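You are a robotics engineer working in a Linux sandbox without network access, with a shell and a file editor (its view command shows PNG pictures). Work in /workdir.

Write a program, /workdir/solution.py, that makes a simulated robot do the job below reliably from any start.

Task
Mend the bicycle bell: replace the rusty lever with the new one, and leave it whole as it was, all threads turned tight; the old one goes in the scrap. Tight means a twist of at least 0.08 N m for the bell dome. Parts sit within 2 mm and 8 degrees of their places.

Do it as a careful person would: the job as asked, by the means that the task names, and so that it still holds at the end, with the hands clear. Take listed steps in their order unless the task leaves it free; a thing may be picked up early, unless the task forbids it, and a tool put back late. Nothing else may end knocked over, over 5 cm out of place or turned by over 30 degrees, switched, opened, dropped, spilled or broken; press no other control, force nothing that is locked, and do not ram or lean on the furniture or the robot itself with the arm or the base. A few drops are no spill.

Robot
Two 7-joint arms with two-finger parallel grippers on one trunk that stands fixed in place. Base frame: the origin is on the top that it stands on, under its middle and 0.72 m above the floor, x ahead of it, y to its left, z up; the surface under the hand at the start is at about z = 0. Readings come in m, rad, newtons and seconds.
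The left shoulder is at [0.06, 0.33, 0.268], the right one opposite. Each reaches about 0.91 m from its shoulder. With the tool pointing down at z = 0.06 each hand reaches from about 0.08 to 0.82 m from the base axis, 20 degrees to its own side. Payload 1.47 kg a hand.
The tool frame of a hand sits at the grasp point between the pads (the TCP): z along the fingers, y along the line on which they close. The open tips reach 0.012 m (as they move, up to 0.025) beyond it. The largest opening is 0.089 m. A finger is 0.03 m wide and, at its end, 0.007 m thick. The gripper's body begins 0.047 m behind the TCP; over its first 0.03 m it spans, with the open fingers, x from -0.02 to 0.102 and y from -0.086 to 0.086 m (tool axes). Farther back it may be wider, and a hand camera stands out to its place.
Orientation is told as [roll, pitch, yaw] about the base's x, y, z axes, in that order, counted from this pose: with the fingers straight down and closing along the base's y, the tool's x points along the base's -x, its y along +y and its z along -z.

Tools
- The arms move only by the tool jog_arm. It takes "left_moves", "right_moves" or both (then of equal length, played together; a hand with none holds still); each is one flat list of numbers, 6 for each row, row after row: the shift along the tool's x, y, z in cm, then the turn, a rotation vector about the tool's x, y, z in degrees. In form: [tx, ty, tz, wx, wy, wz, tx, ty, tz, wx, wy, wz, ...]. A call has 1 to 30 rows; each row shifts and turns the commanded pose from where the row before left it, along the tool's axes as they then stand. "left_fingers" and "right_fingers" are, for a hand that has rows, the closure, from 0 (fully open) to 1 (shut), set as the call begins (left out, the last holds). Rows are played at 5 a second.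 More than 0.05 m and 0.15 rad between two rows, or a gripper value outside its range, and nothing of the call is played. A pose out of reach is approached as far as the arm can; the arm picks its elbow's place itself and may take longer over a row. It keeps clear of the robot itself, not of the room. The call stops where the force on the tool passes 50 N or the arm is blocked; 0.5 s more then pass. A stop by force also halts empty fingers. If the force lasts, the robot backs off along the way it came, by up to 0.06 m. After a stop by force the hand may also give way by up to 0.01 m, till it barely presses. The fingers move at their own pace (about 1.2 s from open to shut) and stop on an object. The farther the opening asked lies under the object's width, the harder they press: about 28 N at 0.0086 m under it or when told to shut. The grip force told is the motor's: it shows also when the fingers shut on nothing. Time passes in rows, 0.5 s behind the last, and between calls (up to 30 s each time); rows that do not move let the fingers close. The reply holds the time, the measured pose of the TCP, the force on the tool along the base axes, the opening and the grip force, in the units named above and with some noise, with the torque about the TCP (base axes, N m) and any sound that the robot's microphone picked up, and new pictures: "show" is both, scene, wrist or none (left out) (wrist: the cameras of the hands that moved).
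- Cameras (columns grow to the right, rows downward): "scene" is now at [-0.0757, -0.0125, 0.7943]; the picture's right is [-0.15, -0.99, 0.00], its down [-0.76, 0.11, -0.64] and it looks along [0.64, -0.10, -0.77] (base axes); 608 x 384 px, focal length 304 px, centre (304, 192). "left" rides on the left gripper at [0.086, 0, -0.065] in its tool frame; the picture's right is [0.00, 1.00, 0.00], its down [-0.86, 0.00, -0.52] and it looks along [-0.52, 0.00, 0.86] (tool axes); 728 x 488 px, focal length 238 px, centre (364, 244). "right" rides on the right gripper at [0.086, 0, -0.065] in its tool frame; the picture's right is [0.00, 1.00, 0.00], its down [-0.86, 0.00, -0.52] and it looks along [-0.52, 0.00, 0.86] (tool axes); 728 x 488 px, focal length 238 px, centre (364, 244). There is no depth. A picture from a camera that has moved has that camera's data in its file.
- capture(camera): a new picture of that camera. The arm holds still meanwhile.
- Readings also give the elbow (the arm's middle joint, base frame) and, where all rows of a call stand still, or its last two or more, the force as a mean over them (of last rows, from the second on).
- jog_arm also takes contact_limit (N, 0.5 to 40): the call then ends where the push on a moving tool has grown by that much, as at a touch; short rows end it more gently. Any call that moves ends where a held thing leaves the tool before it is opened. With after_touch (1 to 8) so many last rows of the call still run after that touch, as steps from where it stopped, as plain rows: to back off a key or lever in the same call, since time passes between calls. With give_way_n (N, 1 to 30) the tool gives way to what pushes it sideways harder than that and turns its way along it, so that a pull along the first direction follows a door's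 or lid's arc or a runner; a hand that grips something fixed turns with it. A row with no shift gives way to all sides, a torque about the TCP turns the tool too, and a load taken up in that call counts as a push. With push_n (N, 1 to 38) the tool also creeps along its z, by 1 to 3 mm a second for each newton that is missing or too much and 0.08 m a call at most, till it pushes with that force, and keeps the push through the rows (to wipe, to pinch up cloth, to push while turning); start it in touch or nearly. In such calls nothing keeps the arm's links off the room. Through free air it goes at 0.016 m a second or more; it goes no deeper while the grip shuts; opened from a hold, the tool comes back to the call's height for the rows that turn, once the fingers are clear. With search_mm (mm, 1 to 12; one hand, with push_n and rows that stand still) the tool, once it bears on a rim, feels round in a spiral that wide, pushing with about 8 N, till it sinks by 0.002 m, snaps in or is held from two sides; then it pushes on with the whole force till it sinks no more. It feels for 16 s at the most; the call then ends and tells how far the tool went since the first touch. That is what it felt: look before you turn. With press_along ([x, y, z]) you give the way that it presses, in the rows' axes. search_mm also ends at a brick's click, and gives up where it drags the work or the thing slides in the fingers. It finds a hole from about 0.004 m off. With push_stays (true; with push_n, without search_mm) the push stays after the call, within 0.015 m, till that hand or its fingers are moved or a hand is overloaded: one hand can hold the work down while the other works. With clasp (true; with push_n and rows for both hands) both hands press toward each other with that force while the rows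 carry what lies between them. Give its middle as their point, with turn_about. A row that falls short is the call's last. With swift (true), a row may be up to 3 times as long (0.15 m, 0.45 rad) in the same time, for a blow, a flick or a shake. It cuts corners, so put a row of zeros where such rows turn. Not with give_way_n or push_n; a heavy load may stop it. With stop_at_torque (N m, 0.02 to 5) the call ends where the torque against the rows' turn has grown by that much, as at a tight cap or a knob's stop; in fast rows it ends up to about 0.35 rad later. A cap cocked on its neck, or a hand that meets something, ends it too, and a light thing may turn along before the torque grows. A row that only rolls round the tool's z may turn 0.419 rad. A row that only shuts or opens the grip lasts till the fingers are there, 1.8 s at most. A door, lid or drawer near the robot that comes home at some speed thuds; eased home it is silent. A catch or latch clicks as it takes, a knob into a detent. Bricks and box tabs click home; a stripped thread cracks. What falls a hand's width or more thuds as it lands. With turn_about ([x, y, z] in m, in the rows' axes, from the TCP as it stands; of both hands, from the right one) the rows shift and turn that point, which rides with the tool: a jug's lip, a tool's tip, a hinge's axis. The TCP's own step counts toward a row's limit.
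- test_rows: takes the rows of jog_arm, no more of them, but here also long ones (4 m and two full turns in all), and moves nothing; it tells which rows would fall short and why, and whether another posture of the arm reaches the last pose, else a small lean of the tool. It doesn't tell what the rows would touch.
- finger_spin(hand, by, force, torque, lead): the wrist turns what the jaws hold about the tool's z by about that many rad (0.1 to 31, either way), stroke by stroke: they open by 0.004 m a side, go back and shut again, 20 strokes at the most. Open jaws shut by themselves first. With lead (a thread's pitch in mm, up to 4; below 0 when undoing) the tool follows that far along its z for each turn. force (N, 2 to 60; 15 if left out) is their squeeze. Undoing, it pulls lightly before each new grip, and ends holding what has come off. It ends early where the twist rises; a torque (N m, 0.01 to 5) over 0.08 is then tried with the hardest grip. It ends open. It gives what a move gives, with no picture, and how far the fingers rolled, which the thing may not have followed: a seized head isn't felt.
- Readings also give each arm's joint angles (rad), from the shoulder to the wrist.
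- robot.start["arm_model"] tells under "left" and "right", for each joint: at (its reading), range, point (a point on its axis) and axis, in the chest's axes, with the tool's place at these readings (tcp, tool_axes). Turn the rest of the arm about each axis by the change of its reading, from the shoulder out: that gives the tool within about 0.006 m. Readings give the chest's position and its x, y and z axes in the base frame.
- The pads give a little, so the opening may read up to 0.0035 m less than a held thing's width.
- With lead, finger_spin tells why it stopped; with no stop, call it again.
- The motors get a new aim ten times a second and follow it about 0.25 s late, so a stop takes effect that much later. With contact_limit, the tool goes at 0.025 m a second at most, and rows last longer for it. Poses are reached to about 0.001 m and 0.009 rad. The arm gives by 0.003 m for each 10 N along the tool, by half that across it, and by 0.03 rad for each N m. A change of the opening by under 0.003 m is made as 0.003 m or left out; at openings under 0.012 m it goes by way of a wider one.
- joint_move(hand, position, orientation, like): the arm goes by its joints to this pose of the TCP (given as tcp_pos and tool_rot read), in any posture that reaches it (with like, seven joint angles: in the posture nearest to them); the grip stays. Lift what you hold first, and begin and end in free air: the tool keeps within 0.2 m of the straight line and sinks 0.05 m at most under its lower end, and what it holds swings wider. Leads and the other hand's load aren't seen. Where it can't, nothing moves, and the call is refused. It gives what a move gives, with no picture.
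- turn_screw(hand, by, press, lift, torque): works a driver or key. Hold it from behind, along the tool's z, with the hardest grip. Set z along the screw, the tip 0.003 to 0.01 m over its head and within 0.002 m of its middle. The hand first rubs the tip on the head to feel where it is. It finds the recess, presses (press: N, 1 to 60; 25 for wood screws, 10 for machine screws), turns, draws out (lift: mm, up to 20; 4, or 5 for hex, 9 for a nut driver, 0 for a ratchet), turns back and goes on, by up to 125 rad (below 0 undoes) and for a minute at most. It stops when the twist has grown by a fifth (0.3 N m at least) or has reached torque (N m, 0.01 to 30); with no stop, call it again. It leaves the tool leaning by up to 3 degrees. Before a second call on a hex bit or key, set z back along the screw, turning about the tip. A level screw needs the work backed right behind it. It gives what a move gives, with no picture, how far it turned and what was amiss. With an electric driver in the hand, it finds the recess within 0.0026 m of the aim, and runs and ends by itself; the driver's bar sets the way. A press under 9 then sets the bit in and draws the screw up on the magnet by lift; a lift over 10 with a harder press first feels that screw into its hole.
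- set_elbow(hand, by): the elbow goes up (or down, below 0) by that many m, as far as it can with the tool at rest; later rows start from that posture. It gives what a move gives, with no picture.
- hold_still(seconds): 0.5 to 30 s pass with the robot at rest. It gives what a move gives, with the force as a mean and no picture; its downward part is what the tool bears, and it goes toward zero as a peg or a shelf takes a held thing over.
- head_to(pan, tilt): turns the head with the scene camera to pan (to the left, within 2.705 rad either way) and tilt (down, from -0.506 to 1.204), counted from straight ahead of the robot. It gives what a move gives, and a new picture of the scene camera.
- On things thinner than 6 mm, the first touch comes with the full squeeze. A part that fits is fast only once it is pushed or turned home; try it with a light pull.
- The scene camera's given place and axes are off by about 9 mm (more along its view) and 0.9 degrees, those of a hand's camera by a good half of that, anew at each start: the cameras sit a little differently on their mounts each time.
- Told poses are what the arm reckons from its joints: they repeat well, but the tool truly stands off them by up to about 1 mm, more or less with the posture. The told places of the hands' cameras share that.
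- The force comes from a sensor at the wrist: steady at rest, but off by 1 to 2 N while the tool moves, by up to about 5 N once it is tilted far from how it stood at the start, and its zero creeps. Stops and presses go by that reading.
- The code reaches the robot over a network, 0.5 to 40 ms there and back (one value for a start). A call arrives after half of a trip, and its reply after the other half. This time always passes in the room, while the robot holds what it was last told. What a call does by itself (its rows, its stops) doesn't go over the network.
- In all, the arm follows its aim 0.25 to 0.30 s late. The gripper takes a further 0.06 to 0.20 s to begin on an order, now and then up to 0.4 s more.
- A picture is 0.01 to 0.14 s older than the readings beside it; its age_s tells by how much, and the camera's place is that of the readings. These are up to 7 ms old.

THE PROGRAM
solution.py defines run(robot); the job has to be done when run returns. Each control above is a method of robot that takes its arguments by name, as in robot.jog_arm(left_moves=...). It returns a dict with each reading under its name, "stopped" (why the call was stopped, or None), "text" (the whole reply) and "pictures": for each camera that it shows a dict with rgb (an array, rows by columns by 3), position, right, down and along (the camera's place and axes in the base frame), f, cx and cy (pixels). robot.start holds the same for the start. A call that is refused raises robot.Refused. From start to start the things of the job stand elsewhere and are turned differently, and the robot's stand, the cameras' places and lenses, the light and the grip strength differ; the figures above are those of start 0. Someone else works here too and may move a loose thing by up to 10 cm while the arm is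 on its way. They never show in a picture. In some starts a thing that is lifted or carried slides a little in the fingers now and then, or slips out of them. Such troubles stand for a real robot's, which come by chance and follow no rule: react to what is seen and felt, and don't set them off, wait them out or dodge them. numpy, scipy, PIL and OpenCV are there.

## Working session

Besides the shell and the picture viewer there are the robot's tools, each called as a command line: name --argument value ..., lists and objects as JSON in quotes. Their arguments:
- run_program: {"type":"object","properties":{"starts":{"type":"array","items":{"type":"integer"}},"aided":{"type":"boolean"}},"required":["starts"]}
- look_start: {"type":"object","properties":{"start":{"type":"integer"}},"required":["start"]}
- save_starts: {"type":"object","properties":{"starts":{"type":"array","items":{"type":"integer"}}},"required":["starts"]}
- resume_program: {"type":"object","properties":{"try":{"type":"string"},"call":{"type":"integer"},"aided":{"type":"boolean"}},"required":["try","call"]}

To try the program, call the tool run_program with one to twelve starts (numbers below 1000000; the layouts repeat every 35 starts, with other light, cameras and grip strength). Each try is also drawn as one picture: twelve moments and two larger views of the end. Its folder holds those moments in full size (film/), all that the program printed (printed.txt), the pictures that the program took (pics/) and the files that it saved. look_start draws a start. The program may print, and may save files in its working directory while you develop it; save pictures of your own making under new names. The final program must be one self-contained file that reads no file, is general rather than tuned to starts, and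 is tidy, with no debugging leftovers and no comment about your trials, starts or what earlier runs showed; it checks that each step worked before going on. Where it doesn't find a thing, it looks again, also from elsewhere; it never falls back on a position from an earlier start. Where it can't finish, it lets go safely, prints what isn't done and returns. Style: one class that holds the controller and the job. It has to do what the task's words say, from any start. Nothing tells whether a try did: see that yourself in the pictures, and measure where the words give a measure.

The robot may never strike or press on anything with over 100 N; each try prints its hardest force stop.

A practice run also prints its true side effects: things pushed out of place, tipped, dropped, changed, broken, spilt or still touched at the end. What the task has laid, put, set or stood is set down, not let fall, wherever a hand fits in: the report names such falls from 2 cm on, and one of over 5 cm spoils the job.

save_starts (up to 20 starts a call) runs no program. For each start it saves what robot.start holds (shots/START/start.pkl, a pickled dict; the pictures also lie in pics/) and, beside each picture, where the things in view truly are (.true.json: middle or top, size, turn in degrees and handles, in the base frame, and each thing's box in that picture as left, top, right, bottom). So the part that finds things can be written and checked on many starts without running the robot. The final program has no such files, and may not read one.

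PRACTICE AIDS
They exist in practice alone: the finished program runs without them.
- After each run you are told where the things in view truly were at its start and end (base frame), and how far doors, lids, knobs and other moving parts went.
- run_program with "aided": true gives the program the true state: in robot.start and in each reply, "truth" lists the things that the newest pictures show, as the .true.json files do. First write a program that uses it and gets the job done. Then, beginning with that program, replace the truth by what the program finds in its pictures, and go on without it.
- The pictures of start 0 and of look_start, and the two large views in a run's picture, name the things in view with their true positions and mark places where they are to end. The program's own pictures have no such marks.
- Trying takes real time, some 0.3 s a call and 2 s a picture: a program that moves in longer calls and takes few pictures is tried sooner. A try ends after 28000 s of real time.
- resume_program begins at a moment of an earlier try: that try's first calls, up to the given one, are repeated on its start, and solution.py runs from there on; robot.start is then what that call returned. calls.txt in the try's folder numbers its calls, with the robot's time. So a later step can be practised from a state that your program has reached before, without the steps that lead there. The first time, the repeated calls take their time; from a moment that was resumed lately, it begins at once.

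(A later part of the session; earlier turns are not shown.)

```bash
cd /workdir; cat src/a_geometry.py src/c_robot.py
```

```text
"""Mends a bicycle bell: opens it, swaps the rusty lever for the new one and closes it tight again.

The things are known by their shapes and found by fitting these to the pictures. Poses are 4 x 4
matrices in the base frame; lengths are in m, but shapes and grips are written down in mm.
"""
from collections import namedtuple
from itertools import product
from types import SimpleNamespace

import cv2
import numpy as np
from scipy.spatial import ConvexHull
from scipy.spatial.transform import Rotation

MM = 0.001
DEG = np.pi / 180


# ---------------------------------------------------------------- poses

def pose(position=(0, 0, 0), rotation=None):
    matrix = np.eye(4)
    matrix[:3, 3] = position
    if rotation is not None:
        matrix[:3, :3] = rotation
    return matrix


def shift(x=0.0, y=0.0, z=0.0):
    return pose((x, y, z))


def turn(x=0.0, y=0.0, z=0.0):
    return pose(rotation=Rotation.from_rotvec([x, y, z]).as_matrix())


def at(x=0.0, y=0.0, z=0.0, yaw=0.0):
    """An upright pose from mm and degrees."""
    return shift(x * MM, y * MM, z * MM) @ turn(z=yaw * DEG)


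def nudge(numbers):
    """A pose from a shift and a rotation vector."""
    return shift(*numbers[:3]) @ turn(*numbers[3:6])


def inverse(matrix):
    return np.linalg.inv(matrix)


def apply(matrix, points):
    return np.asarray(points) @ matrix[:3, :3].T + matrix[:3, 3]


def difference(a, b):
    """The shift and the rotation vector, in the axes of pose a, that lead to pose b."""
    step = inverse(a) @ b
    return np.append(step[:3, 3], Rotation.from_matrix(step[:3, :3]).as_rotvec())


def distance(a, b):
    """How far two poses are apart, seen from above."""
    return np.linalg.norm(a[:2, 3] - b[:2, 3])


def yaw_of(matrix):
    return np.arctan2(matrix[1, 0], matrix[0, 0])


def tilt_of(matrix):
    return np.arccos(np.clip(matrix[2, 2], -1, 1))


def lean_of(axis):
    """The shortest turn from straight up to a unit vector, as a rotation vector."""
    heading = np.arctan2(axis[1], axis[0])
    return np.arccos(np.clip(axis[2], -1, 1)) * np.array([-np.sin(heading), np.cos(heading), 0])


def wrap(angle, period=2 * np.pi):
    return (angle + period / 2) % period - period / 2


def line(start, end, step, angle=0.14):
    """Poses along the straight way between two poses, without the first."""
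    way = difference(start, end)
    count = int(np.ceil(max(np.linalg.norm(way[:3]) / step, np.linalg.norm(way[3:]) / angle, 1e-6)))
    return [start @ nudge(way * k / count) for k in range(1, count + 1)]


DOWN = turn(y=np.pi)


# ---------------------------------------------------------------- shapes

Solid = namedtuple("Solid", "colour corners planes")


def solid(colour, corners, place=np.eye(4)):
    """A convex piece of one colour."""
    corners = apply(place, np.array(corners, float) * MM)
    return Solid(colour, corners, np.unique(ConvexHull(corners).equations.round(7), axis=0))


def box(xs, ys, zs):
    return list(product(xs, ys, zs))


def block(xs, ys, zs, bevel):
    """Corners of a box with bevelled edges."""
    inner = [(low + bevel, high - bevel) for low, high in (xs, ys, zs)]
    return box(xs, inner[1], inner[2]) + box(inner[0], ys, inner[2]) + box(inner[0], inner[1], zs)


def lathe(profile, x=0.0, y=0.0):
    """Corners of a body of revolution about an upright axis, from (radius, height) pairs."""
    angles = np.linspace(0, 2 * np.pi, 36 if profile[0][0] > 8 else 20, endpoint=False)
    return [(x + r * np.cos(a), y + r * np.sin(a), z) for r, z in profile for a in angles]


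def disc(radius, bottom, top, x=0.0, y=0.0):
    return lathe([(radius, bottom), (radius, top)], x, y)


def rod(radius, start, end, height):
    """Corners of a level cylinder along x."""
    return [(z, y, x + height) for x, y, z in disc(radius, start, end)]


def corners_of(solids):
    return np.concatenate([piece.corners for piece in solids])


def middle_of(solids, place):
    """Upright axes in the middle of a body."""
    corners = apply(place, corners_of(solids))
    return pose((corners.min(0) + corners.max(0)) / 2)


def bottom_of(solids, place):
    return apply(place, corners_of(solids))[:, 2].min()


def stances(solids, up, level, step=15):
    """The poses, turned by so many degrees each, in which a body rests on a level with one of its directions up."""
    rest = turn(*-lean_of(np.divide(up, np.linalg.norm(up))))
    return [shift(z=level - bottom_of(solids, rest)) @ at(yaw=yaw) @ rest for yaw in range(0, 360, step)]


def entry(piece, origin, rays):
    """How far along each ray a solid begins; infinite where the ray misses it."""
    height = piece.planes[:, :3] @ origin + piece.planes[:, 3]
    slope = rays @ piece.planes[:, :3].T
    reach = -height / np.where(np.abs(slope) < 1e-12, 1e-12, slope)
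    near = np.where(slope < 0, reach, 0).max(1)
    far = np.where(slope >= 0, reach, np.inf).min(1)
    return np.where(near < far, near, np.inf)


def gap(points, solids, place, far=0.1):
    """A lower bound of the distance between some points and a body, told up to far."""
    local, least = apply(inverse(place), points), far
    for piece in solids:
        near = ((local > piece.corners.min(0) - far) & (local < piece.corners.max(0) + far)).all(1)
        least = (local[near] @ piece.planes[:, :3].T + piece.planes[:, 3]).max(1).min(initial=least)
    return least


def lever(pad, top, sides):
    """A lever about its pivot, with the thumb pad along x. Its top may look unlike its sides."""
    pieces = [solid(pad, block((18.2, 36), (-3.45, 3.45), (0, 14), 1.25))]
    for colour, arm, hub in ((sides, (0, 2.45), (0, 6.05)), (top, (2.45, 2.5), (6.05, 6.1))):
        pieces += [solid(colour, disc(4.95, *hub)), solid(colour, box((0, 20), (-3.5, 3.5), arm)),
                   solid(colour, box((0,), (-3, 3), arm) + box((22.3,), (-4.7, 4.7), arm), at(yaw=135))]
    return pieces + [solid("steel", disc(2.1, 6.1, 6.15))]


def pin(height, place):
    return solid("chrome", lathe([(2, 0), (2, height - 1), (1.1, height)]), place)


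# The places of the parts in the stand.
POST, PIVOT, AXLE = at(z=66), at(-9.06, -17.13, 66, -110), at(15.28, -3.18, 66, 168.5)
CAP = at(z=71.3, yaw=-110)

DOME = lathe([(29, 0), (29, 10), (27.5, 13.9), (22, 20.5), (12, 24.8), (2, 25.3)])
RACK = [solid("red", box((-68, 68), (-34, 34), (0, 5.8))),
        solid("red", box((-63.5, -48.7), (-16.6, 16.6), (3, 53.8))),
        solid("red", box((48.7, 63.5), (-16.6, 16.6), (3, 53.8))),
        solid("steel", rod(11.1, -81, 64, 38.7)),
        solid("black", rod(15, 64, 150, 38.7))]
BASE = [solid("steel", disc(28.25, -0.5, 0), POST),
        solid("steel", box((0, 22.9), (-10.4, 10.4), (-0.5, 0)), PIVOT),
        pin(25.1, POST), pin(8, PIVOT), pin(10.4, AXLE)]

# The first solid of each thing has the colour by which it is looked for.
SHAPES = {
    "stand": RACK + BASE,
    "bell": [solid("gold", DOME, CAP), *RACK, *BASE],
    "dome": [solid("gold", DOME)],
    "striker": [solid("black", box((-21.9, 21.9), (-4.95, 4.95), (13.6, 16.4))),
                solid("gold", disc(5.6, 16.7, 18.35, 16.1)),
                solid("gold", disc(5.6, 16.7, 18.35, -16.1)),
                solid("black", disc(5.6, 13.6, 17.3)),
                solid("hole", disc(2.1, 17.3, 17.35)),
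                solid("black", disc(4.9, 0, 13.6))],
    "gear": [solid("cream", disc(10.6, 6, 8.5)),
             solid("cream", disc(4.45, 0, 12.1)),
             solid("hole", disc(2.1, 12.1, 12.15)),
             solid("hole", disc(2.1, -0.05, 0))],
    "rusty lever": lever("rust", "rust", "rust"),
    "new lever": lever("blue", "chrome", "steel"),
    "tray": [solid("gold", box((-55, 55), (-43, 43), (0, 4)) + box((-48, 48), (-50, 50), (0, 4))),
             *(solid("gold", box((55 * s,), (-43, 43), (0, 24)) + box((52 * s,), (-48, 48), (0, 24))) for s in (-1, 1)),
             *(solid("gold", box((-48, 48), (50 * s,), (0, 24)) + box((-53, 53), (47 * s,), (0, 24))) for s in (-1, 1))],
    "leaflet": [solid("cream", box((-210, 210), (-97, 97), (0,)) + box((-210, 210), (55, 65), (265,)))],
}
GUARD = [solid("steel", disc(10, 66, 91))]


# ---------------------------------------------------------------- the table top

CELL = 0.01
CELLS = np.stack(np.meshgrid(np.arange(-0.2, 1.1, CELL), np.arange(-1, 1, CELL), indexing="ij"), -1)


def leaflet_likeness(views, place):
    """How well a pose explains the pictures: the face is pale with red drawings, and hides the table."""
    x, z = np.meshgrid(np.arange(-0.2, 0.21, 0.01), np.arange(0.01, 0.26, 0.01))
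    face = apply(place, np.stack([x, -0.097 + 0.57 * z, z], -1))
    pale, red, table = (np.any([shows(view, colour, face) for view in views], 0).mean()
                        for colour in ("cream", "red", "table"))
    return pale * min(red / 0.01, 1) * (1 - table) ** 4


def find_leaflet(views, bare, stand):
    """The pose of the leaflet that faces the stand, by its footprint in the bare table; None if it is not seen."""
    grid = np.stack(np.meshgrid(*[np.arange(-28, 29) * CELL] * 2, indexing="ij"), -1)
    best, found = 0.08, None
    for yaw in np.arange(0, 360, 3) * DEG:
        x, y = np.moveaxis(grid @ turn(z=yaw)[:2, :2], -1, 0)
        front, depth = np.abs(x) < 0.21, np.abs(y + 0.047) < 0.05
        zones = (front & depth, front & (np.abs(y + 0.112) < 0.015), depth & (np.abs(np.abs(x) - 0.225) < 0.015))
        under, before, beside = (cv2.filter2D(bare.astype(np.float32), -1, zone / zone.sum()) for zone in zones)
        x, y = np.moveaxis((stand[:2, 3] - CELLS) @ turn(z=yaw)[:2, :2], -1, 0)
        scores = (1 - under) ** 2 * before * (0.5 + beside) / 1.5 * (np.abs(x) < -1.5 * y) * (np.hypot(x, y) < 0.6)
        for row, column in np.argwhere((scores == cv2.dilate(scores, np.ones((15, 15)))) & (scores > 0.25)):
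            place = shift(*CELLS[row, column], stand[2, 3]) @ turn(z=yaw)
            score = scores[row, column] * leaflet_likeness(views, place)
            if score > best:
                best, found = score, place
    if found is None:
        return None
    return fit(views, SHAPES["leaflet"], found, (20, 5, 0, 0, 0, 2), reaches=(20, 10, 5, 3))[0]


def table_top(bare, points):
    """The largest patch of bare table, and the lines that bound it together with some other points."""
    labels = cv2.connectedComponents(cv2.morphologyEx(bare.astype(np.uint8), cv2.MORPH_OPEN, np.ones((3, 3))))[1]
    patch = labels == np.bincount(labels[labels > 0]).argmax()
    return patch, ConvexHull(np.vstack([CELLS[patch], points])).equations


def is_littered(view, spot, bodies):
    """Whether a picture shows something on the table round a spot, other than the bodies."""
    grid = np.array([(x, y, 0) for x, y in product(range(-44, 45, 2), repeat=2) if np.hypot(x, y) < 45])
    points = apply(spot, grid * MM)
    pixels = project(view, points)
    hidden = cv2.dilate(paint(view, [*bodies, *view.covers], (0, 0), view.size), np.ones((9, 9)))
    seen = inside(view, pixels)
    column, row = pixels[seen].round().astype(int).T
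    return np.sum((hidden[row, column] == 0) & ~shows(view, "table", points[seen])) > 30


# ---------------------------------------------------------------- the robot's shape

HANDS = ("left", "right")
WIDEST = 0.089
FINGER = 15 * MM
UPPER_ARM, FOREARM, WRIST_BACK, WRIST_SIDE = 0.298, 0.351, 0.247, 0.076
MIX = np.array([np.prod(box((1 - a, a), (1 - b, b), (1 - c, c)), axis=1)
                for a, b, c in product(np.linspace(0, 1, 6), repeat=3)])


def tip_reach(opening):
    """How far the fingertips stand out beyond the TCP."""
    return np.interp(opening, [0, 0.008, 0.02, 0.04, 0.058, 0.07, WIDEST],
                     [24.6, 25.5, 25.7, 24.6, 21.9, 19.1, 12.6]) * MM


def finger_corners(opening, slack=0.0):
    """The eight corners, in mm and tool axes, of each finger and of its linkage."""
    half, tip, side = opening / 2 / MM - slack, tip_reach(opening) / MM + slack, FINGER / MM + slack
    finger = ((half, half + 7 + 2 * slack, tip), (half, half + 14 + 2 * slack, tip - 45))
    linkage = ((half, half + 22, tip - 45), (0, 55 + 0.7 * half, -70))
    return [[(x, sign * y, z) for x in (-side, side) for inner, outer, z in levels for y in (inner, outer)]
            for levels in (finger, linkage) for sign in (-1, 1)]


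def hand_points(opening):
    """Points that fill the fingers, the gripper's body and its camera, in tool axes."""
    body = box((-58, 40), (-70, 70), (-85, -170))
    camera = [(x, y, z) for front, z in ((82, -47), (120, -95)) for x in (-20, front) for y in (-45, 45)]
    return np.concatenate([MIX @ corners for corners in [*finger_corners(opening), body, camera]]) * MM


def arm_points(shoulder, tool):
    """Points along an arm with its elbow up, from the shoulder to the gripper; None beyond its reach."""
    back = tool[:3, 3] - WRIST_BACK * tool[:3, 2]
    outward = (back - shoulder) * [1, 1, 0]
    outward -= (outward @ tool[:3, 2]) * tool[:3, 2]
    wrist = back - WRIST_SIDE * outward / np.linalg.norm(outward)
    length = np.linalg.norm(wrist - shoulder)
    if not 0.14 < length < 0.635:
        return None
    along = (wrist - shoulder) / length
    upward = np.array([0, 0, 1]) - along[2] * along
    share = (UPPER_ARM ** 2 + length ** 2 - FOREARM ** 2) / (2 * length)
    elbow = shoulder + share * along + np.sqrt(UPPER_ARM ** 2 - share ** 2) * upward / np.linalg.norm(upward)
    joints = [shoulder, elbow, wrist, back, (back + tool[:3, 3]) / 2]
    return np.concatenate([np.linspace(a, b, 8) for a, b in zip(joints, joints[1:])])


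def wrist_stretched(shoulder, tool):
    """Whether the hand leans out so far that it comes in line with the forearm, where the wrist flips over."""
    outward = tool[:2, 3] - shoulder[:2]
    radius = np.linalg.norm(outward)
    return tool[:2, 2] @ outward / radius > np.sin(np.interp(radius, [0.55, 0.8], [33, 47]) * DEG)


def to_polar(shoulder, tool):
    """A tool pose as radius, azimuth and height about a shoulder, twist, roll and pitch.

    The twist runs from 0 to a full turn, as the last joint does, which cannot pass 0.
    """
    x, y = tool[:2, 3] - shoulder[:2]
    azimuth = np.arctan2(y, x)
    local = turn(z=-azimuth) @ tool @ DOWN
    lean = lean_of(local[:3, 2])
    twist = yaw_of(turn(*-lean) @ local) % (2 * np.pi)
    return np.array([np.hypot(x, y), azimuth, tool[2, 3], twist, *apply(turn(z=-twist), lean)[:2]])


def from_polar(shoulder, radius, azimuth, height, twist, *lean):
    return shift(*shoulder[:2], height) @ turn(z=azimuth) @ shift(radius) @ turn(z=twist) @ turn(*lean) @ DOWN


# ---------------------------------------------------------------- the parts of the bell

# seat: its pose in the stand; tips: where the fingertips take it; width: the opening that holds it;
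# pin: how high over its seat it meets its pin; period: the turn after which it looks the same, 0 if round;
# pinches: pairs of points by which it can be held.
Part = namedtuple("Part", "seat tips width pin period pinches")
Grip = namedtuple("Grip", "tool width opening")

LEVER = Part(PIVOT, at(30, 0, 4.3), 7 * MM, 8 * MM, 360 * DEG,
             [((28, -3.5, 7), (28, 3.5, 7)), ((28, 0, 0), (28, 0, 14)), ((36, 0, 7), (-19.1, 12.4, 1.2))])
PARTS = {"dome": Part(CAP, at(z=2.8), 57 * MM, 6 * MM, 0, [((0, -28.5, 5), (0, 28.5, 5))]),
         "striker": Part(POST, at(-6, 0, 11.3, 180), 10.8 * MM, 24.9 * MM, 180 * DEG,
                         [((0, -5.4, 12), (0, 5.4, 12)), ((-21.9, 0, 14.5), (21.9, 0, 14.5))]),
         "gear": Part(AXLE, at(-4, 0, 4), 19.6 * MM, 10.4 * MM, 0, [((0, -9.8, 7.2), (0, 9.8, 7.2))]),
         "rusty lever": LEVER,
         "new lever": LEVER}

# The directions in a thing that may point up when it lies at rest.
UP, UNDER = (0, 0, 1), (0, 0, -1)
LEVER_RESTS = [UP, (0, 1, 0), (0.34, -0.94, 0), (0.29, 0, -0.96)]
RESTS = {"dome": [UP, UNDER],
         "striker": [UP, UNDER, (0, 1, 0.11), (-0.63, 0, 0.78)],
         "gear": [UP, UNDER, (0.68, 0, 0.73), (1, 0, 0)],
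         "rusty lever": LEVER_RESTS,
         "new lever": LEVER_RESTS,
         "tray": [UP]}

PLAY = 11 * MM
SQUEEZE = 10 * MM
DOME_TOP = 96.6 * MM
TRAY_FLOOR = 4 * MM
LIFT = 0.035
HOVER = 0.06
HIGH = 0.33
STROKE = 45 * DEG
TIGHT = 0.115
ATTEMPTS = 10


def fitting_grips(name):
    """The grips, in a part's axes, with which it goes in and out of the bell; the best first."""
    part, grips = PARTS[name], []
    for yaw, pitch in product((0, np.pi), (0,) if name == "dome" else (0, -6 * DEG, 6 * DEG)):
        tips = part.tips @ turn(z=yaw) @ shift(z=FINGER * abs(np.sin(pitch))) @ DOWN @ turn(y=pitch)
        grips.append(Grip(tips @ shift(z=-tip_reach(part.width)), part.width, part.width + PLAY))
    return grips


def spins(name):
    """The turns about its axis that leave a part as it is; the smallest first."""
    step = round(PARTS[name].period / DEG) or 30
    return [at(yaw=yaw) for yaw in sorted(range(0, 360, step), key=lambda yaw: abs(wrap(yaw, 360)))]


def turned_like(name, place, other):
    """Of the poses in which a part looks the same, the one that is turned most like another pose."""
    angle, period = difference(place, other)[5], PARTS[name].period
    return place @ turn(z=angle - (wrap(angle, period) if period else 0))


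def gear_way_round(views, place):
    """The gear's pose with its ends told apart: the brightness ripples round its pinion, but not round its hub."""
    angles, votes = np.linspace(0, 2 * np.pi, 72, endpoint=False), 0
    for view in views:
        sight = apply(inverse(place), view.camera[:3, 3])
        ring = np.stack([3.9 * np.cos(angles), 3.9 * np.sin(angles), np.full(72, 12.1 * (sight[2] > 0))], 1)
        pixels = project(view, apply(place, ring * MM))[None].astype(np.float32)
        ripple = np.abs(np.fft.rfft(cv2.remap(view.rgb, pixels, None, cv2.INTER_CUBIC)[0].mean(1)))[9:11].max() / 36
        if abs(sight[2]) > 0.5 * np.linalg.norm(sight):
            votes += np.tanh(np.log(ripple / 5 + 1e-6)) * np.sign(sight[2])
    return place @ at(z=12.1) @ DOWN if votes > 0 else place


def setting_pitch(name, held, width):
    """The pitch at which the hand sets a part down best, upright and from no height, and how bad that is."""
    pitches = np.arange(-42, 86) * DEG
    ups = np.array([np.sin(pitches), 0 * pitches, -np.cos(pitches)])
    tilts = np.arccos(np.clip(held[:3, 2] @ ups, -1, 1))
    falls = (apply(held, corners_of(SHAPES[name])) @ ups).min(0) - (hand_points(width) @ ups).min(0)
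    costs = (tilts + 0.1 * np.abs(pitches)) / DEG + (np.maximum(falls, 0) / (6 * MM)) ** 2
    return pitches[costs.argmin()], costs.min()


def pinch_grips(name, place, ends):
    """The grips that close on two points of a part and keep off the rest of it and off the ground, and their costs."""
    x, y, z = ends[1] - ends[0]
    width, corners = np.hypot(x, y), apply(place, corners_of(SHAPES[name]))
    if abs(z) > 0.4 * width:
        return
    tip, hand = tip_reach(width), hand_points(width)
    for side, pitch, aside in product((1, -1), (0, 15, -15, 30, -30, -42, 45, 58, 68), (0, 4, -4, 8, -8, 11, -11)):
        tool = pose(ends.mean(0)) @ turn(z=np.arctan2(-side * x, side * y)) @ DOWN @ turn(y=pitch * DEG)
        tool = tool @ shift(aside * MM, 0, -tip)
        across, _, along = apply(inverse(tool), ends).T
        room = (apply(tool, hand)[:, 2].min() - corners[:, 2].min() - 0.8 * MM) / np.cos(pitch * DEG)
        hold = min(5 * MM, tip + room - along.max())
        tool = tool @ shift(z=along.max() + hold - tip)
        beside = np.abs(apply(inverse(tool), corners) - [0, 0, tip - 0.05]) - [FINGER + MM, width / 2 + 2 * MM, 0.05 + MM]
        if hold > 1.8 * MM and np.abs(across).max() < 12 * MM and not ((beside * [1, -1, 1]) < 0).all(1).any():
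            cost = setting_pitch(name, inverse(tool) @ place, width)[1] + 0.1 * abs(pitch) + 0.2 * abs(aside) - 2 * hold / MM
            yield cost, Grip(inverse(place) @ tool, width, width + PLAY)


def loose_grips(name, place):
    """The grips, in a part's axes, that take it however it lies; those first that can set it down most upright."""
    lean = lean_of(place[2, :3])
    facing = place @ turn(z=np.arctan2(-lean[0], lean[1]) * (PARTS[name].period == 0))
    rated = [pair for spin in spins(name) if spin[0, 0] > -0.1 for ends in PARTS[name].pinches
             for pair in pinch_grips(name, place, apply(facing @ spin, np.array(ends) * MM))]
    return [grip for _, grip in sorted(rated, key=lambda pair: pair[0])]
```

```bash
cd /workdir; sed -n 1,400p src/d_job.py
```

```text
# ---------------------------------------------------------------- the robot at work

class BellMender:
    """The controller and the job. A step that does not work raises RuntimeError."""

    def __init__(self, robot):
        self.robot = robot
        self.state = robot.start
        self.hand = self.main_hand = "right"
        chest = pose(self.state["chest position"], np.array(self.state["chest axes"]).T)
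        self.model = self.state["arm_model"]
        self.shoulders = {hand: apply(chest, self.model[hand]["point"][1]) for hand in HANDS}
        self.mounts = {}                            # the pose of each hand's camera in its tool
        self.places = {}                            # the poses of the things that lie about or sit in the bell
        self.lost = {}                              # the last poses of the things that have to be looked for
        self.seats = {}                             # where the parts belong
        self.seated = set()                         # the parts that are on their pins
        self.load = self.held = self.grip = None    # the part in the hand, its pose in the tool, and the grip
        self.misses = []                            # tool poses at which a grip failed
        self.bare = np.zeros(CELLS.shape[:2], bool)
        self.table_edges = np.zeros((1, 3))
        self.level = 0.0

    # ------------------------------------------------------------ readings

    def tool(self):
        rotation = Rotation.from_euler("xyz", self.state[f"{self.hand}_tool_rot"]).as_matrix()
        return pose(self.state[f"{self.hand}_tcp_pos"], rotation) @ DOWN

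    def width(self):
        return self.state[f"{self.hand}_grip_width"]

    def torque(self):
        return self.state[f"{self.hand}_ft_torque"][2]

    def polar(self, tool):
        return to_polar(self.shoulders[self.hand], tool)

    def look(self):
        """A new picture of the working hand's camera."""
        picture, tool = self.robot.capture(camera=self.hand)["pictures"][self.hand], self.tool()
        fingers = [solid("black", corners) for corners in finger_corners(self.width(), slack=1.0)]
        mount = self.mounts.setdefault(self.hand, inverse(tool) @ camera_of(picture))
        return view_of(picture, tool, mount, [(fingers, tool)])

    def bodies(self, without=None):
        return [(SHAPES[name], place) for name, place in self.places.items() if name not in (without, "leaflet")]

    def carried(self):
        return SHAPES[self.load], self.tool() @ self.held

    def note(self, reply):
        """Takes over the readings after a move, and notices if the load is gone."""
        self.state = reply
        if self.load and ("left the tool" in (reply["stopped"] or "")
                          or self.width() < max(self.grip.width - SQUEEZE, 0) + 2 * MM):
            name, self.load = self.load, None
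            self.lost[name] = self.tool() @ self.held
            raise RuntimeError(f"the {name} slipped out of the fingers")

    # ------------------------------------------------------------ moving

    def rows(self, poses):
        """The steps that lead from where the tool is through the poses."""
        return [difference(a, b) for a, b in zip([self.tool(), *poses], poses)]

    def moves(self, rows):
        return {f"{self.hand}_moves": (np.array(rows) * np.repeat([100, 1 / DEG], 3)).ravel().tolist()}

    def jog(self, rows, opening=None, **options):
        """Plays rows of steps. Tells whether the robot stopped on the way."""
        if opening is not None:
            options[f"{self.hand}_fingers"] = float(np.clip(1 - opening / WIDEST, 0, 1))
        for first in range(0, len(rows), 30):
            self.note(self.robot.jog_arm(**self.moves(rows[first:first + 30]), **options))
            if self.state["stopped"]:
                return True
        return False

    def stay(self, rows=1, **options):
        return self.jog(np.zeros((rows, 6)), **options)

    def slide(self, target, step=0.02, **options):
        return self.jog(self.rows(line(self.tool(), target, step)), **options)

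    def rise(self, height, step=0.02, **options):
        return self.slide(shift(z=height) @ self.tool(), step, **options)

    def spin(self, angle, step=22.5 * DEG, **options):
        """Sets the fingers, then turns the upright tool about its axis, anticlockwise seen from above."""
        count = int(np.ceil(abs(angle) / step - 0.05))
        return self.jog([np.zeros(6)] + [np.eye(6)[5] * -angle / max(count, 1)] * count, **options)

    def touch_down(self, target, early, late):
        """Goes straight down to a pose, the last of the way by feel. Tells how far over it the tool met something."""
        if not self.slide(shift(z=early) @ target, 5 * MM, contact_limit=4):
            self.slide(shift(z=-late) @ target, 1 * MM, contact_limit=2)
        return self.tool()[2, 3] - target[2, 3]

    def follow(self, path, opening):
        """Travels along a path. The elbow swings out as the hand turns, so it is raised again on the way."""
        for leg in np.array_split(path, len(path) // 16 + 1):
            if self.jog(self.rows(leg), opening) or np.linalg.norm(self.tool()[:3, 3] - leg[-1][:3, 3]) > 0.01:
                raise RuntimeError("the hand did not get to where it was sent")
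            arm = arm_points(self.shoulders[self.hand], self.tool())
            if arm is not None and arm[7, 2] - self.state[f"{self.hand}_elbow"][2] > 0.015:
                self.note(self.robot.set_elbow(hand=self.hand, by=0.3))

    def clear(self, poses, opening, margin=4 * MM, guard=GUARD, without=None):
        """Whether the arm reaches all the poses while it, the hand and its load keep off the table and the things.

        A leaning hand has to stay over the table, since what stands beside that is not known.
        """
        shoulder, hand = self.shoulders[self.hand], hand_points(opening)
        arms = [arm_points(shoulder, tool) for tool in poses]
        if any(arm is None for arm in arms) or any(wrist_stretched(shoulder, tool) for tool in poses):
            return False
        if self.load:
            hand = np.concatenate([hand, apply(self.held, corners_of(SHAPES[self.load]))])
        points, arms = np.concatenate([apply(tool, hand) for tool in poses]), np.concatenate(arms)
        if points[:, 2].min() < self.level or arms[:, 2].min() < self.level + 0.05:
            return False
        if any(tilt_of(tool @ DOWN) > 20 * DEG for tool in poses):
            low = np.concatenate([points[points[:, 2] < 0.2], arms[arms[:, 2] < 0.2]])
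            if (low[:, :2] @ self.table_edges[:, :2].T + self.table_edges[:, 2] > 0).any():
                return False
        for name, place in self.places.items():
            solids, room = SHAPES[name] + guard * (name == "stand"), 25 * MM if name == "leaflet" else margin
            if name != without and (gap(points, solids, place, room) < room or gap(arms, solids, place, 0.07) < 0.07):
                return False
        return True

    def route(self, target, opening, onward):
        """A free way to a pose (to some height, round the shoulder, and on to it) that the arm can go on from."""
        start, end = self.polar(self.tool()), self.polar(target)
        low, high = sorted((start[2], end[2]))
        for height in [high, *np.arange(high + 0.03, HIGH + 0.05, 0.04), *np.arange(low, high, 0.05)[::-1]]:
            first, last = (np.r_[place[:2], height, place[3:]] for place in (start, end))
            change = np.abs(last - first)
            shifts = np.hypot(change[0], change[1] * max(start[0], end[0])) / 0.03
            turns = (abs(last[1] + last[3] - first[1] - first[3]) + np.hypot(*change[4:])) / 0.12
            across = [from_polar(self.shoulders[self.hand], *place)
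                      for place in np.linspace(first, last, int(max(shifts, turns)) + 2)]
            away, onto = line(self.tool(), across[0], 0.03), across[1:] + line(across[-1], target, 0.03)
            if self.clear(onto if height >= start[2] else away + onto, opening):
                path = away + onto
                probe = path[::len(path) // 24 + 1] + [target, *onward]
                verdict = self.robot.test_rows(**self.moves(self.rows(probe)))["text"]
                return path if "every row is in reach" in verdict else None
        return None

    def go(self, target, opening=None, height=0.0, without=None):
        """Travels to a height over a pose, if there is a way there and on down. Tells whether it went.

        The thing named by without does not count as in the way down.
        """
        width, over = self.width() if opening is None else opening, shift(z=height) @ target
        down = line(over, shift(z=2.5 * MM) @ target, 0.01) if height else []
        if not (15 * DEG < self.polar(over)[3] < 345 * DEG and self.clear([over], width)
                and (not down or self.clear(down, width, 2 * MM, [], without))):
            return False
        path = self.route(over, width, down[-1:])
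        if path:
            self.follow(path, opening)
        return bool(path)

    def swing(self, radius, azimuth, twist, height=HIGH + 0.03):
        """Goes by the joints, high over everything, to a posture with the elbow up."""
        self.rise(max(HIGH + 0.03 - self.tool()[2, 3], 0), 0.03)
        target = from_polar(self.shoulders[self.hand], radius, azimuth, height, twist)
        sign = np.sign(self.model[self.hand]["axis"][0][2])
        self.note(self.robot.joint_move(
            hand=self.hand, position=target[:3, 3].tolist(), orientation=[0.0, 0.0, float(wrap(azimuth + twist))],
            like=[float(sign * azimuth), -0.4, 0.0, 1.9, 0.0, 1.5, float(sign * (np.pi - twist))]))

    def stand_aside(self, hand):
        self.hand = hand
        self.swing(0.26, np.sign(self.shoulders[hand][1]) * 65 * DEG, np.pi, 0.45)

    def use(self, hand):
        """Takes the other arm out of the way and brings this one over the bell."""
        self.stand_aside(HANDS[hand == "left"])
        self.hand = hand
        radius, azimuth = self.polar(self.places["stand"])[:2]
        self.swing(np.clip(radius, 0.25, 0.52), azimuth, 45 * DEG)

    # ------------------------------------------------------------ finding the bell

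    def look_round(self, place, height):
        """Pictures from over a place, with the hand turned all ways; from high up, also from both sides of it."""
        radius, azimuth = self.polar(place)[:2]
        radius, views = np.clip(radius, 0.22, 0.67 if height < HIGH else 0.52), []
        for twist in (45, 135, 225, 315)[::1 if self.polar(self.tool())[3] < np.pi else -1]:
            aside = 0.06 / radius * np.sign(180 - twist) * (height >= HIGH)
            target = from_polar(self.shoulders[self.hand], radius, azimuth + aside, self.level + height, twist * DEG)
            if self.go(target, WIDEST) or (height < HIGH and self.go(shift(z=0.06) @ target, WIDEST)):
                views.append(self.look())
        return views

    def look_with_head(self):
        """Pictures of the whole table, with both arms out of the way."""
        for hand in HANDS:
            self.stand_aside(hand)
        return [view_of(self.robot.head_to(pan=pan, tilt=0.95)["pictures"]["scene"]) for pan in (0.0, -0.8, 0.8)]

    def spot_bell(self, views):
        """The score and the pose of what looks most like the bell on its stand."""
        poses = stances(SHAPES["bell"], UP, self.level, 10)
        found = [pair for view in views for pair in sightings(view, SHAPES["bell"], poses, [], np.zeros(2), 1.0)]
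        return max(found, key=lambda pair: pair[0], default=(0.0, None))

    def find_bell(self):
        """Finds the bell and brings the nearer hand over it. Returns that hand's pictures of all around."""
        score, place = self.spot_bell(view_of(picture) for picture in self.robot.start["pictures"].values())
        for _ in range(3):
            if score < 0.3:
                score, place = self.spot_bell(self.look_with_head())
            if place is None:
                continue
            self.places["stand"] = place
            self.main_hand = min(HANDS, key=lambda hand: distance(pose(self.shoulders[hand]), place))
            self.use(self.main_hand)
            views = self.look_round(place, HIGH)
            score, place = self.spot_bell(views)
            if score < 0.45:
                score = 0.0
            elif distance(place, self.places["stand"]) < 0.06:
                self.places["stand"] = place
                return views
        raise RuntimeError("the bell was not found")

    def calibrate(self, views, spread, guesses=None):
        """Fits the stand's pose and the mount of the hand's camera to pictures of the bell from several sides."""
        shape = SHAPES["bell" if "dome" in self.seated else "stand"]
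        others = [(SHAPES[name], self.places[name]) for name in self.seated - {"dome"}]
        if guesses:
            guesses = [fit([view], shape, guess, (10, 10, 5, 1, 1, 6), others, (10, 6, 3, 2))[0]
                       for view, guess in zip(views, guesses)]
        place, share, mount = fit(views, shape, self.places["stand"], spread, others, (10, 6, 3, 2, 2),
                                  mount=self.mounts.get(self.hand), guesses=guesses)
        if share < 0.6:
            raise RuntimeError("the stand does not look as it should")
        self.mounts[self.hand] = mount
        return place

    def set_stand(self, place):
        self.places["stand"], self.level = place, place[2, 3]
        self.seats = {name: place @ part.seat for name, part in PARTS.items()}
        self.places.update({name: self.seats[name] for name in self.seated})

    def feel_dome(self):
        """How much higher than expected the dome's top is, by a touch of the shut fingers."""
        top = self.seats["dome"] @ shift(z=DOME_TOP - CAP[2, 3] + tip_reach(0))
        for spin in spins("dome"):
            target = top @ spin @ DOWN
            if self.go(shift(z=0.02) @ target, 0.0):
                self.stay(2)
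                height = self.touch_down(target, 6 * MM, 6 * MM)
                touched = self.state["stopped"]
                self.rise(0.02)
                if touched and abs(height) < 6 * MM:
                    return height
                break
        raise RuntimeError("the dome was not felt where it was seen")

    def survey(self, *names):
        """Measures the bell, and finds the free table, the leaflet and the named things."""
        self.places, self.lost, self.seated, self.level = {}, {}, set(PARTS) - {"new lever"}, 0.0
        views = self.find_bell()
        self.set_stand(self.places["stand"])
        guesses = [self.spot_bell([view]) for view in views]
        guesses = [place if score > 0.4 else self.places["stand"] for score, place in guesses]
        self.set_stand(self.calibrate(views, (10, 10, 1, 0, 0, 6), guesses))
        cells = np.dstack([CELLS, np.full(CELLS.shape[:2], self.level)])
        bare = np.any([shows(view, "table", cells) for view in views], 0)
        self.bare, self.table_edges = table_top(bare, [shoulder[:2] for shoulder in self.shoulders.values()])
        leaflet = find_leaflet(views, bare, self.places["stand"])
        if leaflet is not None:
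            self.places["leaflet"] = leaflet
        views += self.look_round(self.places["stand"], 0.145)
        self.set_stand(self.calibrate(views, (3, 3, 1, 0, 0, 2)))
        self.set_stand(shift(z=self.feel_dome()) @ self.places["stand"])
        self.set_stand(self.calibrate(views, (3, 3, 0, 0, 0, 2)))
        for name in names:
            self.locate(name, views)

    # ------------------------------------------------------------ finding loose things

    def clues(self, name, views, rests, step):
        """What looks like a thing lying on the table: (score, pose, picture), the likeliest first."""
        solids, others, near = SHAPES[name], self.bodies(name), self.places["stand"][:2, 3]
        found = [(score, place, view) for view, up in product(views, rests)
                 for score, place in sightings(view, solids, stances(solids, up, self.level, step), others, near, 0.7)]
        return sorted(found, key=lambda clue: -clue[0])

    def locate(self, name, views):
        """Notes where the pictures show a thing standing upright; if they do not, it counts as lost."""
        fits = [fit([view], SHAPES[name], place, (6, 6, 0, 0, 0, 10), self.bodies(name))
                for score, place, view in self.clues(name, views, [UP], 10)[:3] if score > 0.3]
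        place, share, _ = max(fits, key=lambda result: result[1], default=(None, 0.0, None))
        if share > 0.5:
            self.places[name] = place
        else:
            self.lost[name] = self.places["stand"]

    def lose(self, name):
        """Notes that a thing has to be looked for."""
        if name in self.places:
            self.lost[name] = self.places.pop(name)
        self.seated.discard(name)

    def confirm(self, name):
        """Checks by a picture that a thing is where it is thought to be, and measures it there. If not, it is lost."""
        last = self.places[name]
        flat_disc = name in PARTS and not PARTS[name].period and abs(last[2, 2]) > 0.97
        spread = (*((0.4, 0.4, 1.5) if name in self.seated else (6, 6, 0)), 0, 0, 0 if flat_disc else 10)
        view, others = self.look(), self.bodies(name) + ([self.carried()] if self.load else [])
        place, share, _ = max((fit([view], SHAPES[name], last, spread, others, reaches, pose(last[:3, 3]))
                               for reaches in ((5, 3, 2, 2), (12, 8, 5, 3, 2))), key=lambda result: result[1])
        moved = np.linalg.norm(place[:3, 3] - last[:3, 3])
        if not (share > 0.3 and moved < 2 * MM or share > 0.6 and name not in self.seated):
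            self.lose(name)
            return False
        self.places[name] = pose(last[:3, 3], place[:3, :3]) if name in self.seated else place
        return True

    def inspect(self, name, near):
        """Looks closely at a place from all sides. If a lost thing lies there, notes how, and tells so."""
        ledges = [("tray", 0.08, TRAY_FLOOR), ("stand", 0.09, 5.8 * MM), ("stand", 0.05, POST[2, 3])]
        heights = [0.0] + [height for thing, radius, height in ledges
                           if thing in self.places and distance(self.places[thing], near) < radius]
        views, seat = self.look_round(near, heights[-1] + 0.08), self.seats.get(name)
        guesses = [seat] if seat is not None and distance(seat, near) < 0.06 else []
        score, place = recognise(views, SHAPES[name], RESTS[name], self.level + np.array(heights), self.bodies(),
                                 near[:2, 3], guesses)
        if place is None:
            return False
        on_pin = bool(guesses) and distance(place, seat) < 2.5 * MM and tilt_of(place) < 8 * DEG
        on_pin = on_pin and -2 * MM < place[2, 3] - seat[2, 3] < PARTS[name].pin
        if score < (0.4 if on_pin else 0.55):
            return False
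        if on_pin:
            raised = place[2, 3] - seat[2, 3]
            place = shift(z=raised * (raised > 2 * MM)) @ seat @ turn(z=difference(seat, place)[5])
            self.seated.add(name)
        elif name == "gear":
            place = gear_way_round(views, place)
        last = self.lost.pop(name)
        self.places[name] = turned_like(name, place, seat if on_pin else last) if name in PARTS else place
        return True

    def suspects(self, name):
        """Places at which a lost thing may lie, as seen from over its last place and then from all round the bell."""
        stand, last = self.places["stand"], self.lost[name]
        if distance(last, stand) < 0.03 and last[2, 3] > self.level + 0.05:
            yield stand
        stations = [(stand, HIGH)] + [(stand @ at(yaw=yaw) @ shift(0.2), HIGH) for yaw in (270, 180, 90, 0)]
        for place, height in [(last, 0.19), *stations]:
            for score, guess, _ in self.clues(name, self.look_round(place, height), RESTS[name], 30)[:12]:
                if score > 0.45:
                    yield middle_of(SHAPES[name], guess)
            yield from (last, stand)

    def search(self, name):
        tried = []
        for place in self.suspects(name):
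            if all(distance(place, other) > 0.03 for other in tried):
                if self.inspect(name, place):
                    return
                tried.append(place)
        raise RuntimeError(f"the {name} was not found")

    def find_lost(self):
        for name in list(self.lost):
            self.search(name)

    def stands(self, name):
        """Whether a part is known to stand upright on the table."""
        place = self.places.get(name)
        return place is not None and tilt_of(place) < 8 * DEG and place[2, 3] < self.level + 3 * MM

    def in_tray(self, name):
        middle = inverse(self.places["tray"]) @ middle_of(SHAPES[name], self.places[name])
        return np.abs(middle[:2, 3]).max() < 50 * MM and middle[2, 3] < 24 * MM

    # ------------------------------------------------------------ what the hand holds

    def has_slid(self, view):
        """Whether a picture shows the load turned or shifted between the fingers. If so, notes how it sits now."""
        solids, last = self.carried()
        pinch = self.tool() @ shift(z=tip_reach(self.grip.width) - 4 * MM)
        fits = [fit([view], solids, pinch @ turn(y=pitch * DEG) @ inverse(pinch) @ last, (1, 1, 1, 1, 8, 1),
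                    self.bodies(), axes=pinch) for pitch in (0, -7, 7)]
        place, share, _ = max(fits, key=lambda result: result[1])
        change = difference(pinch, place @ inverse(last) @ pinch)
        limit = (9 if self.load == "gear" else 3.5) * DEG
        if share < 0.45 or (abs(change[4]) < limit and abs(change[2]) < 2 * MM):
            return False
```

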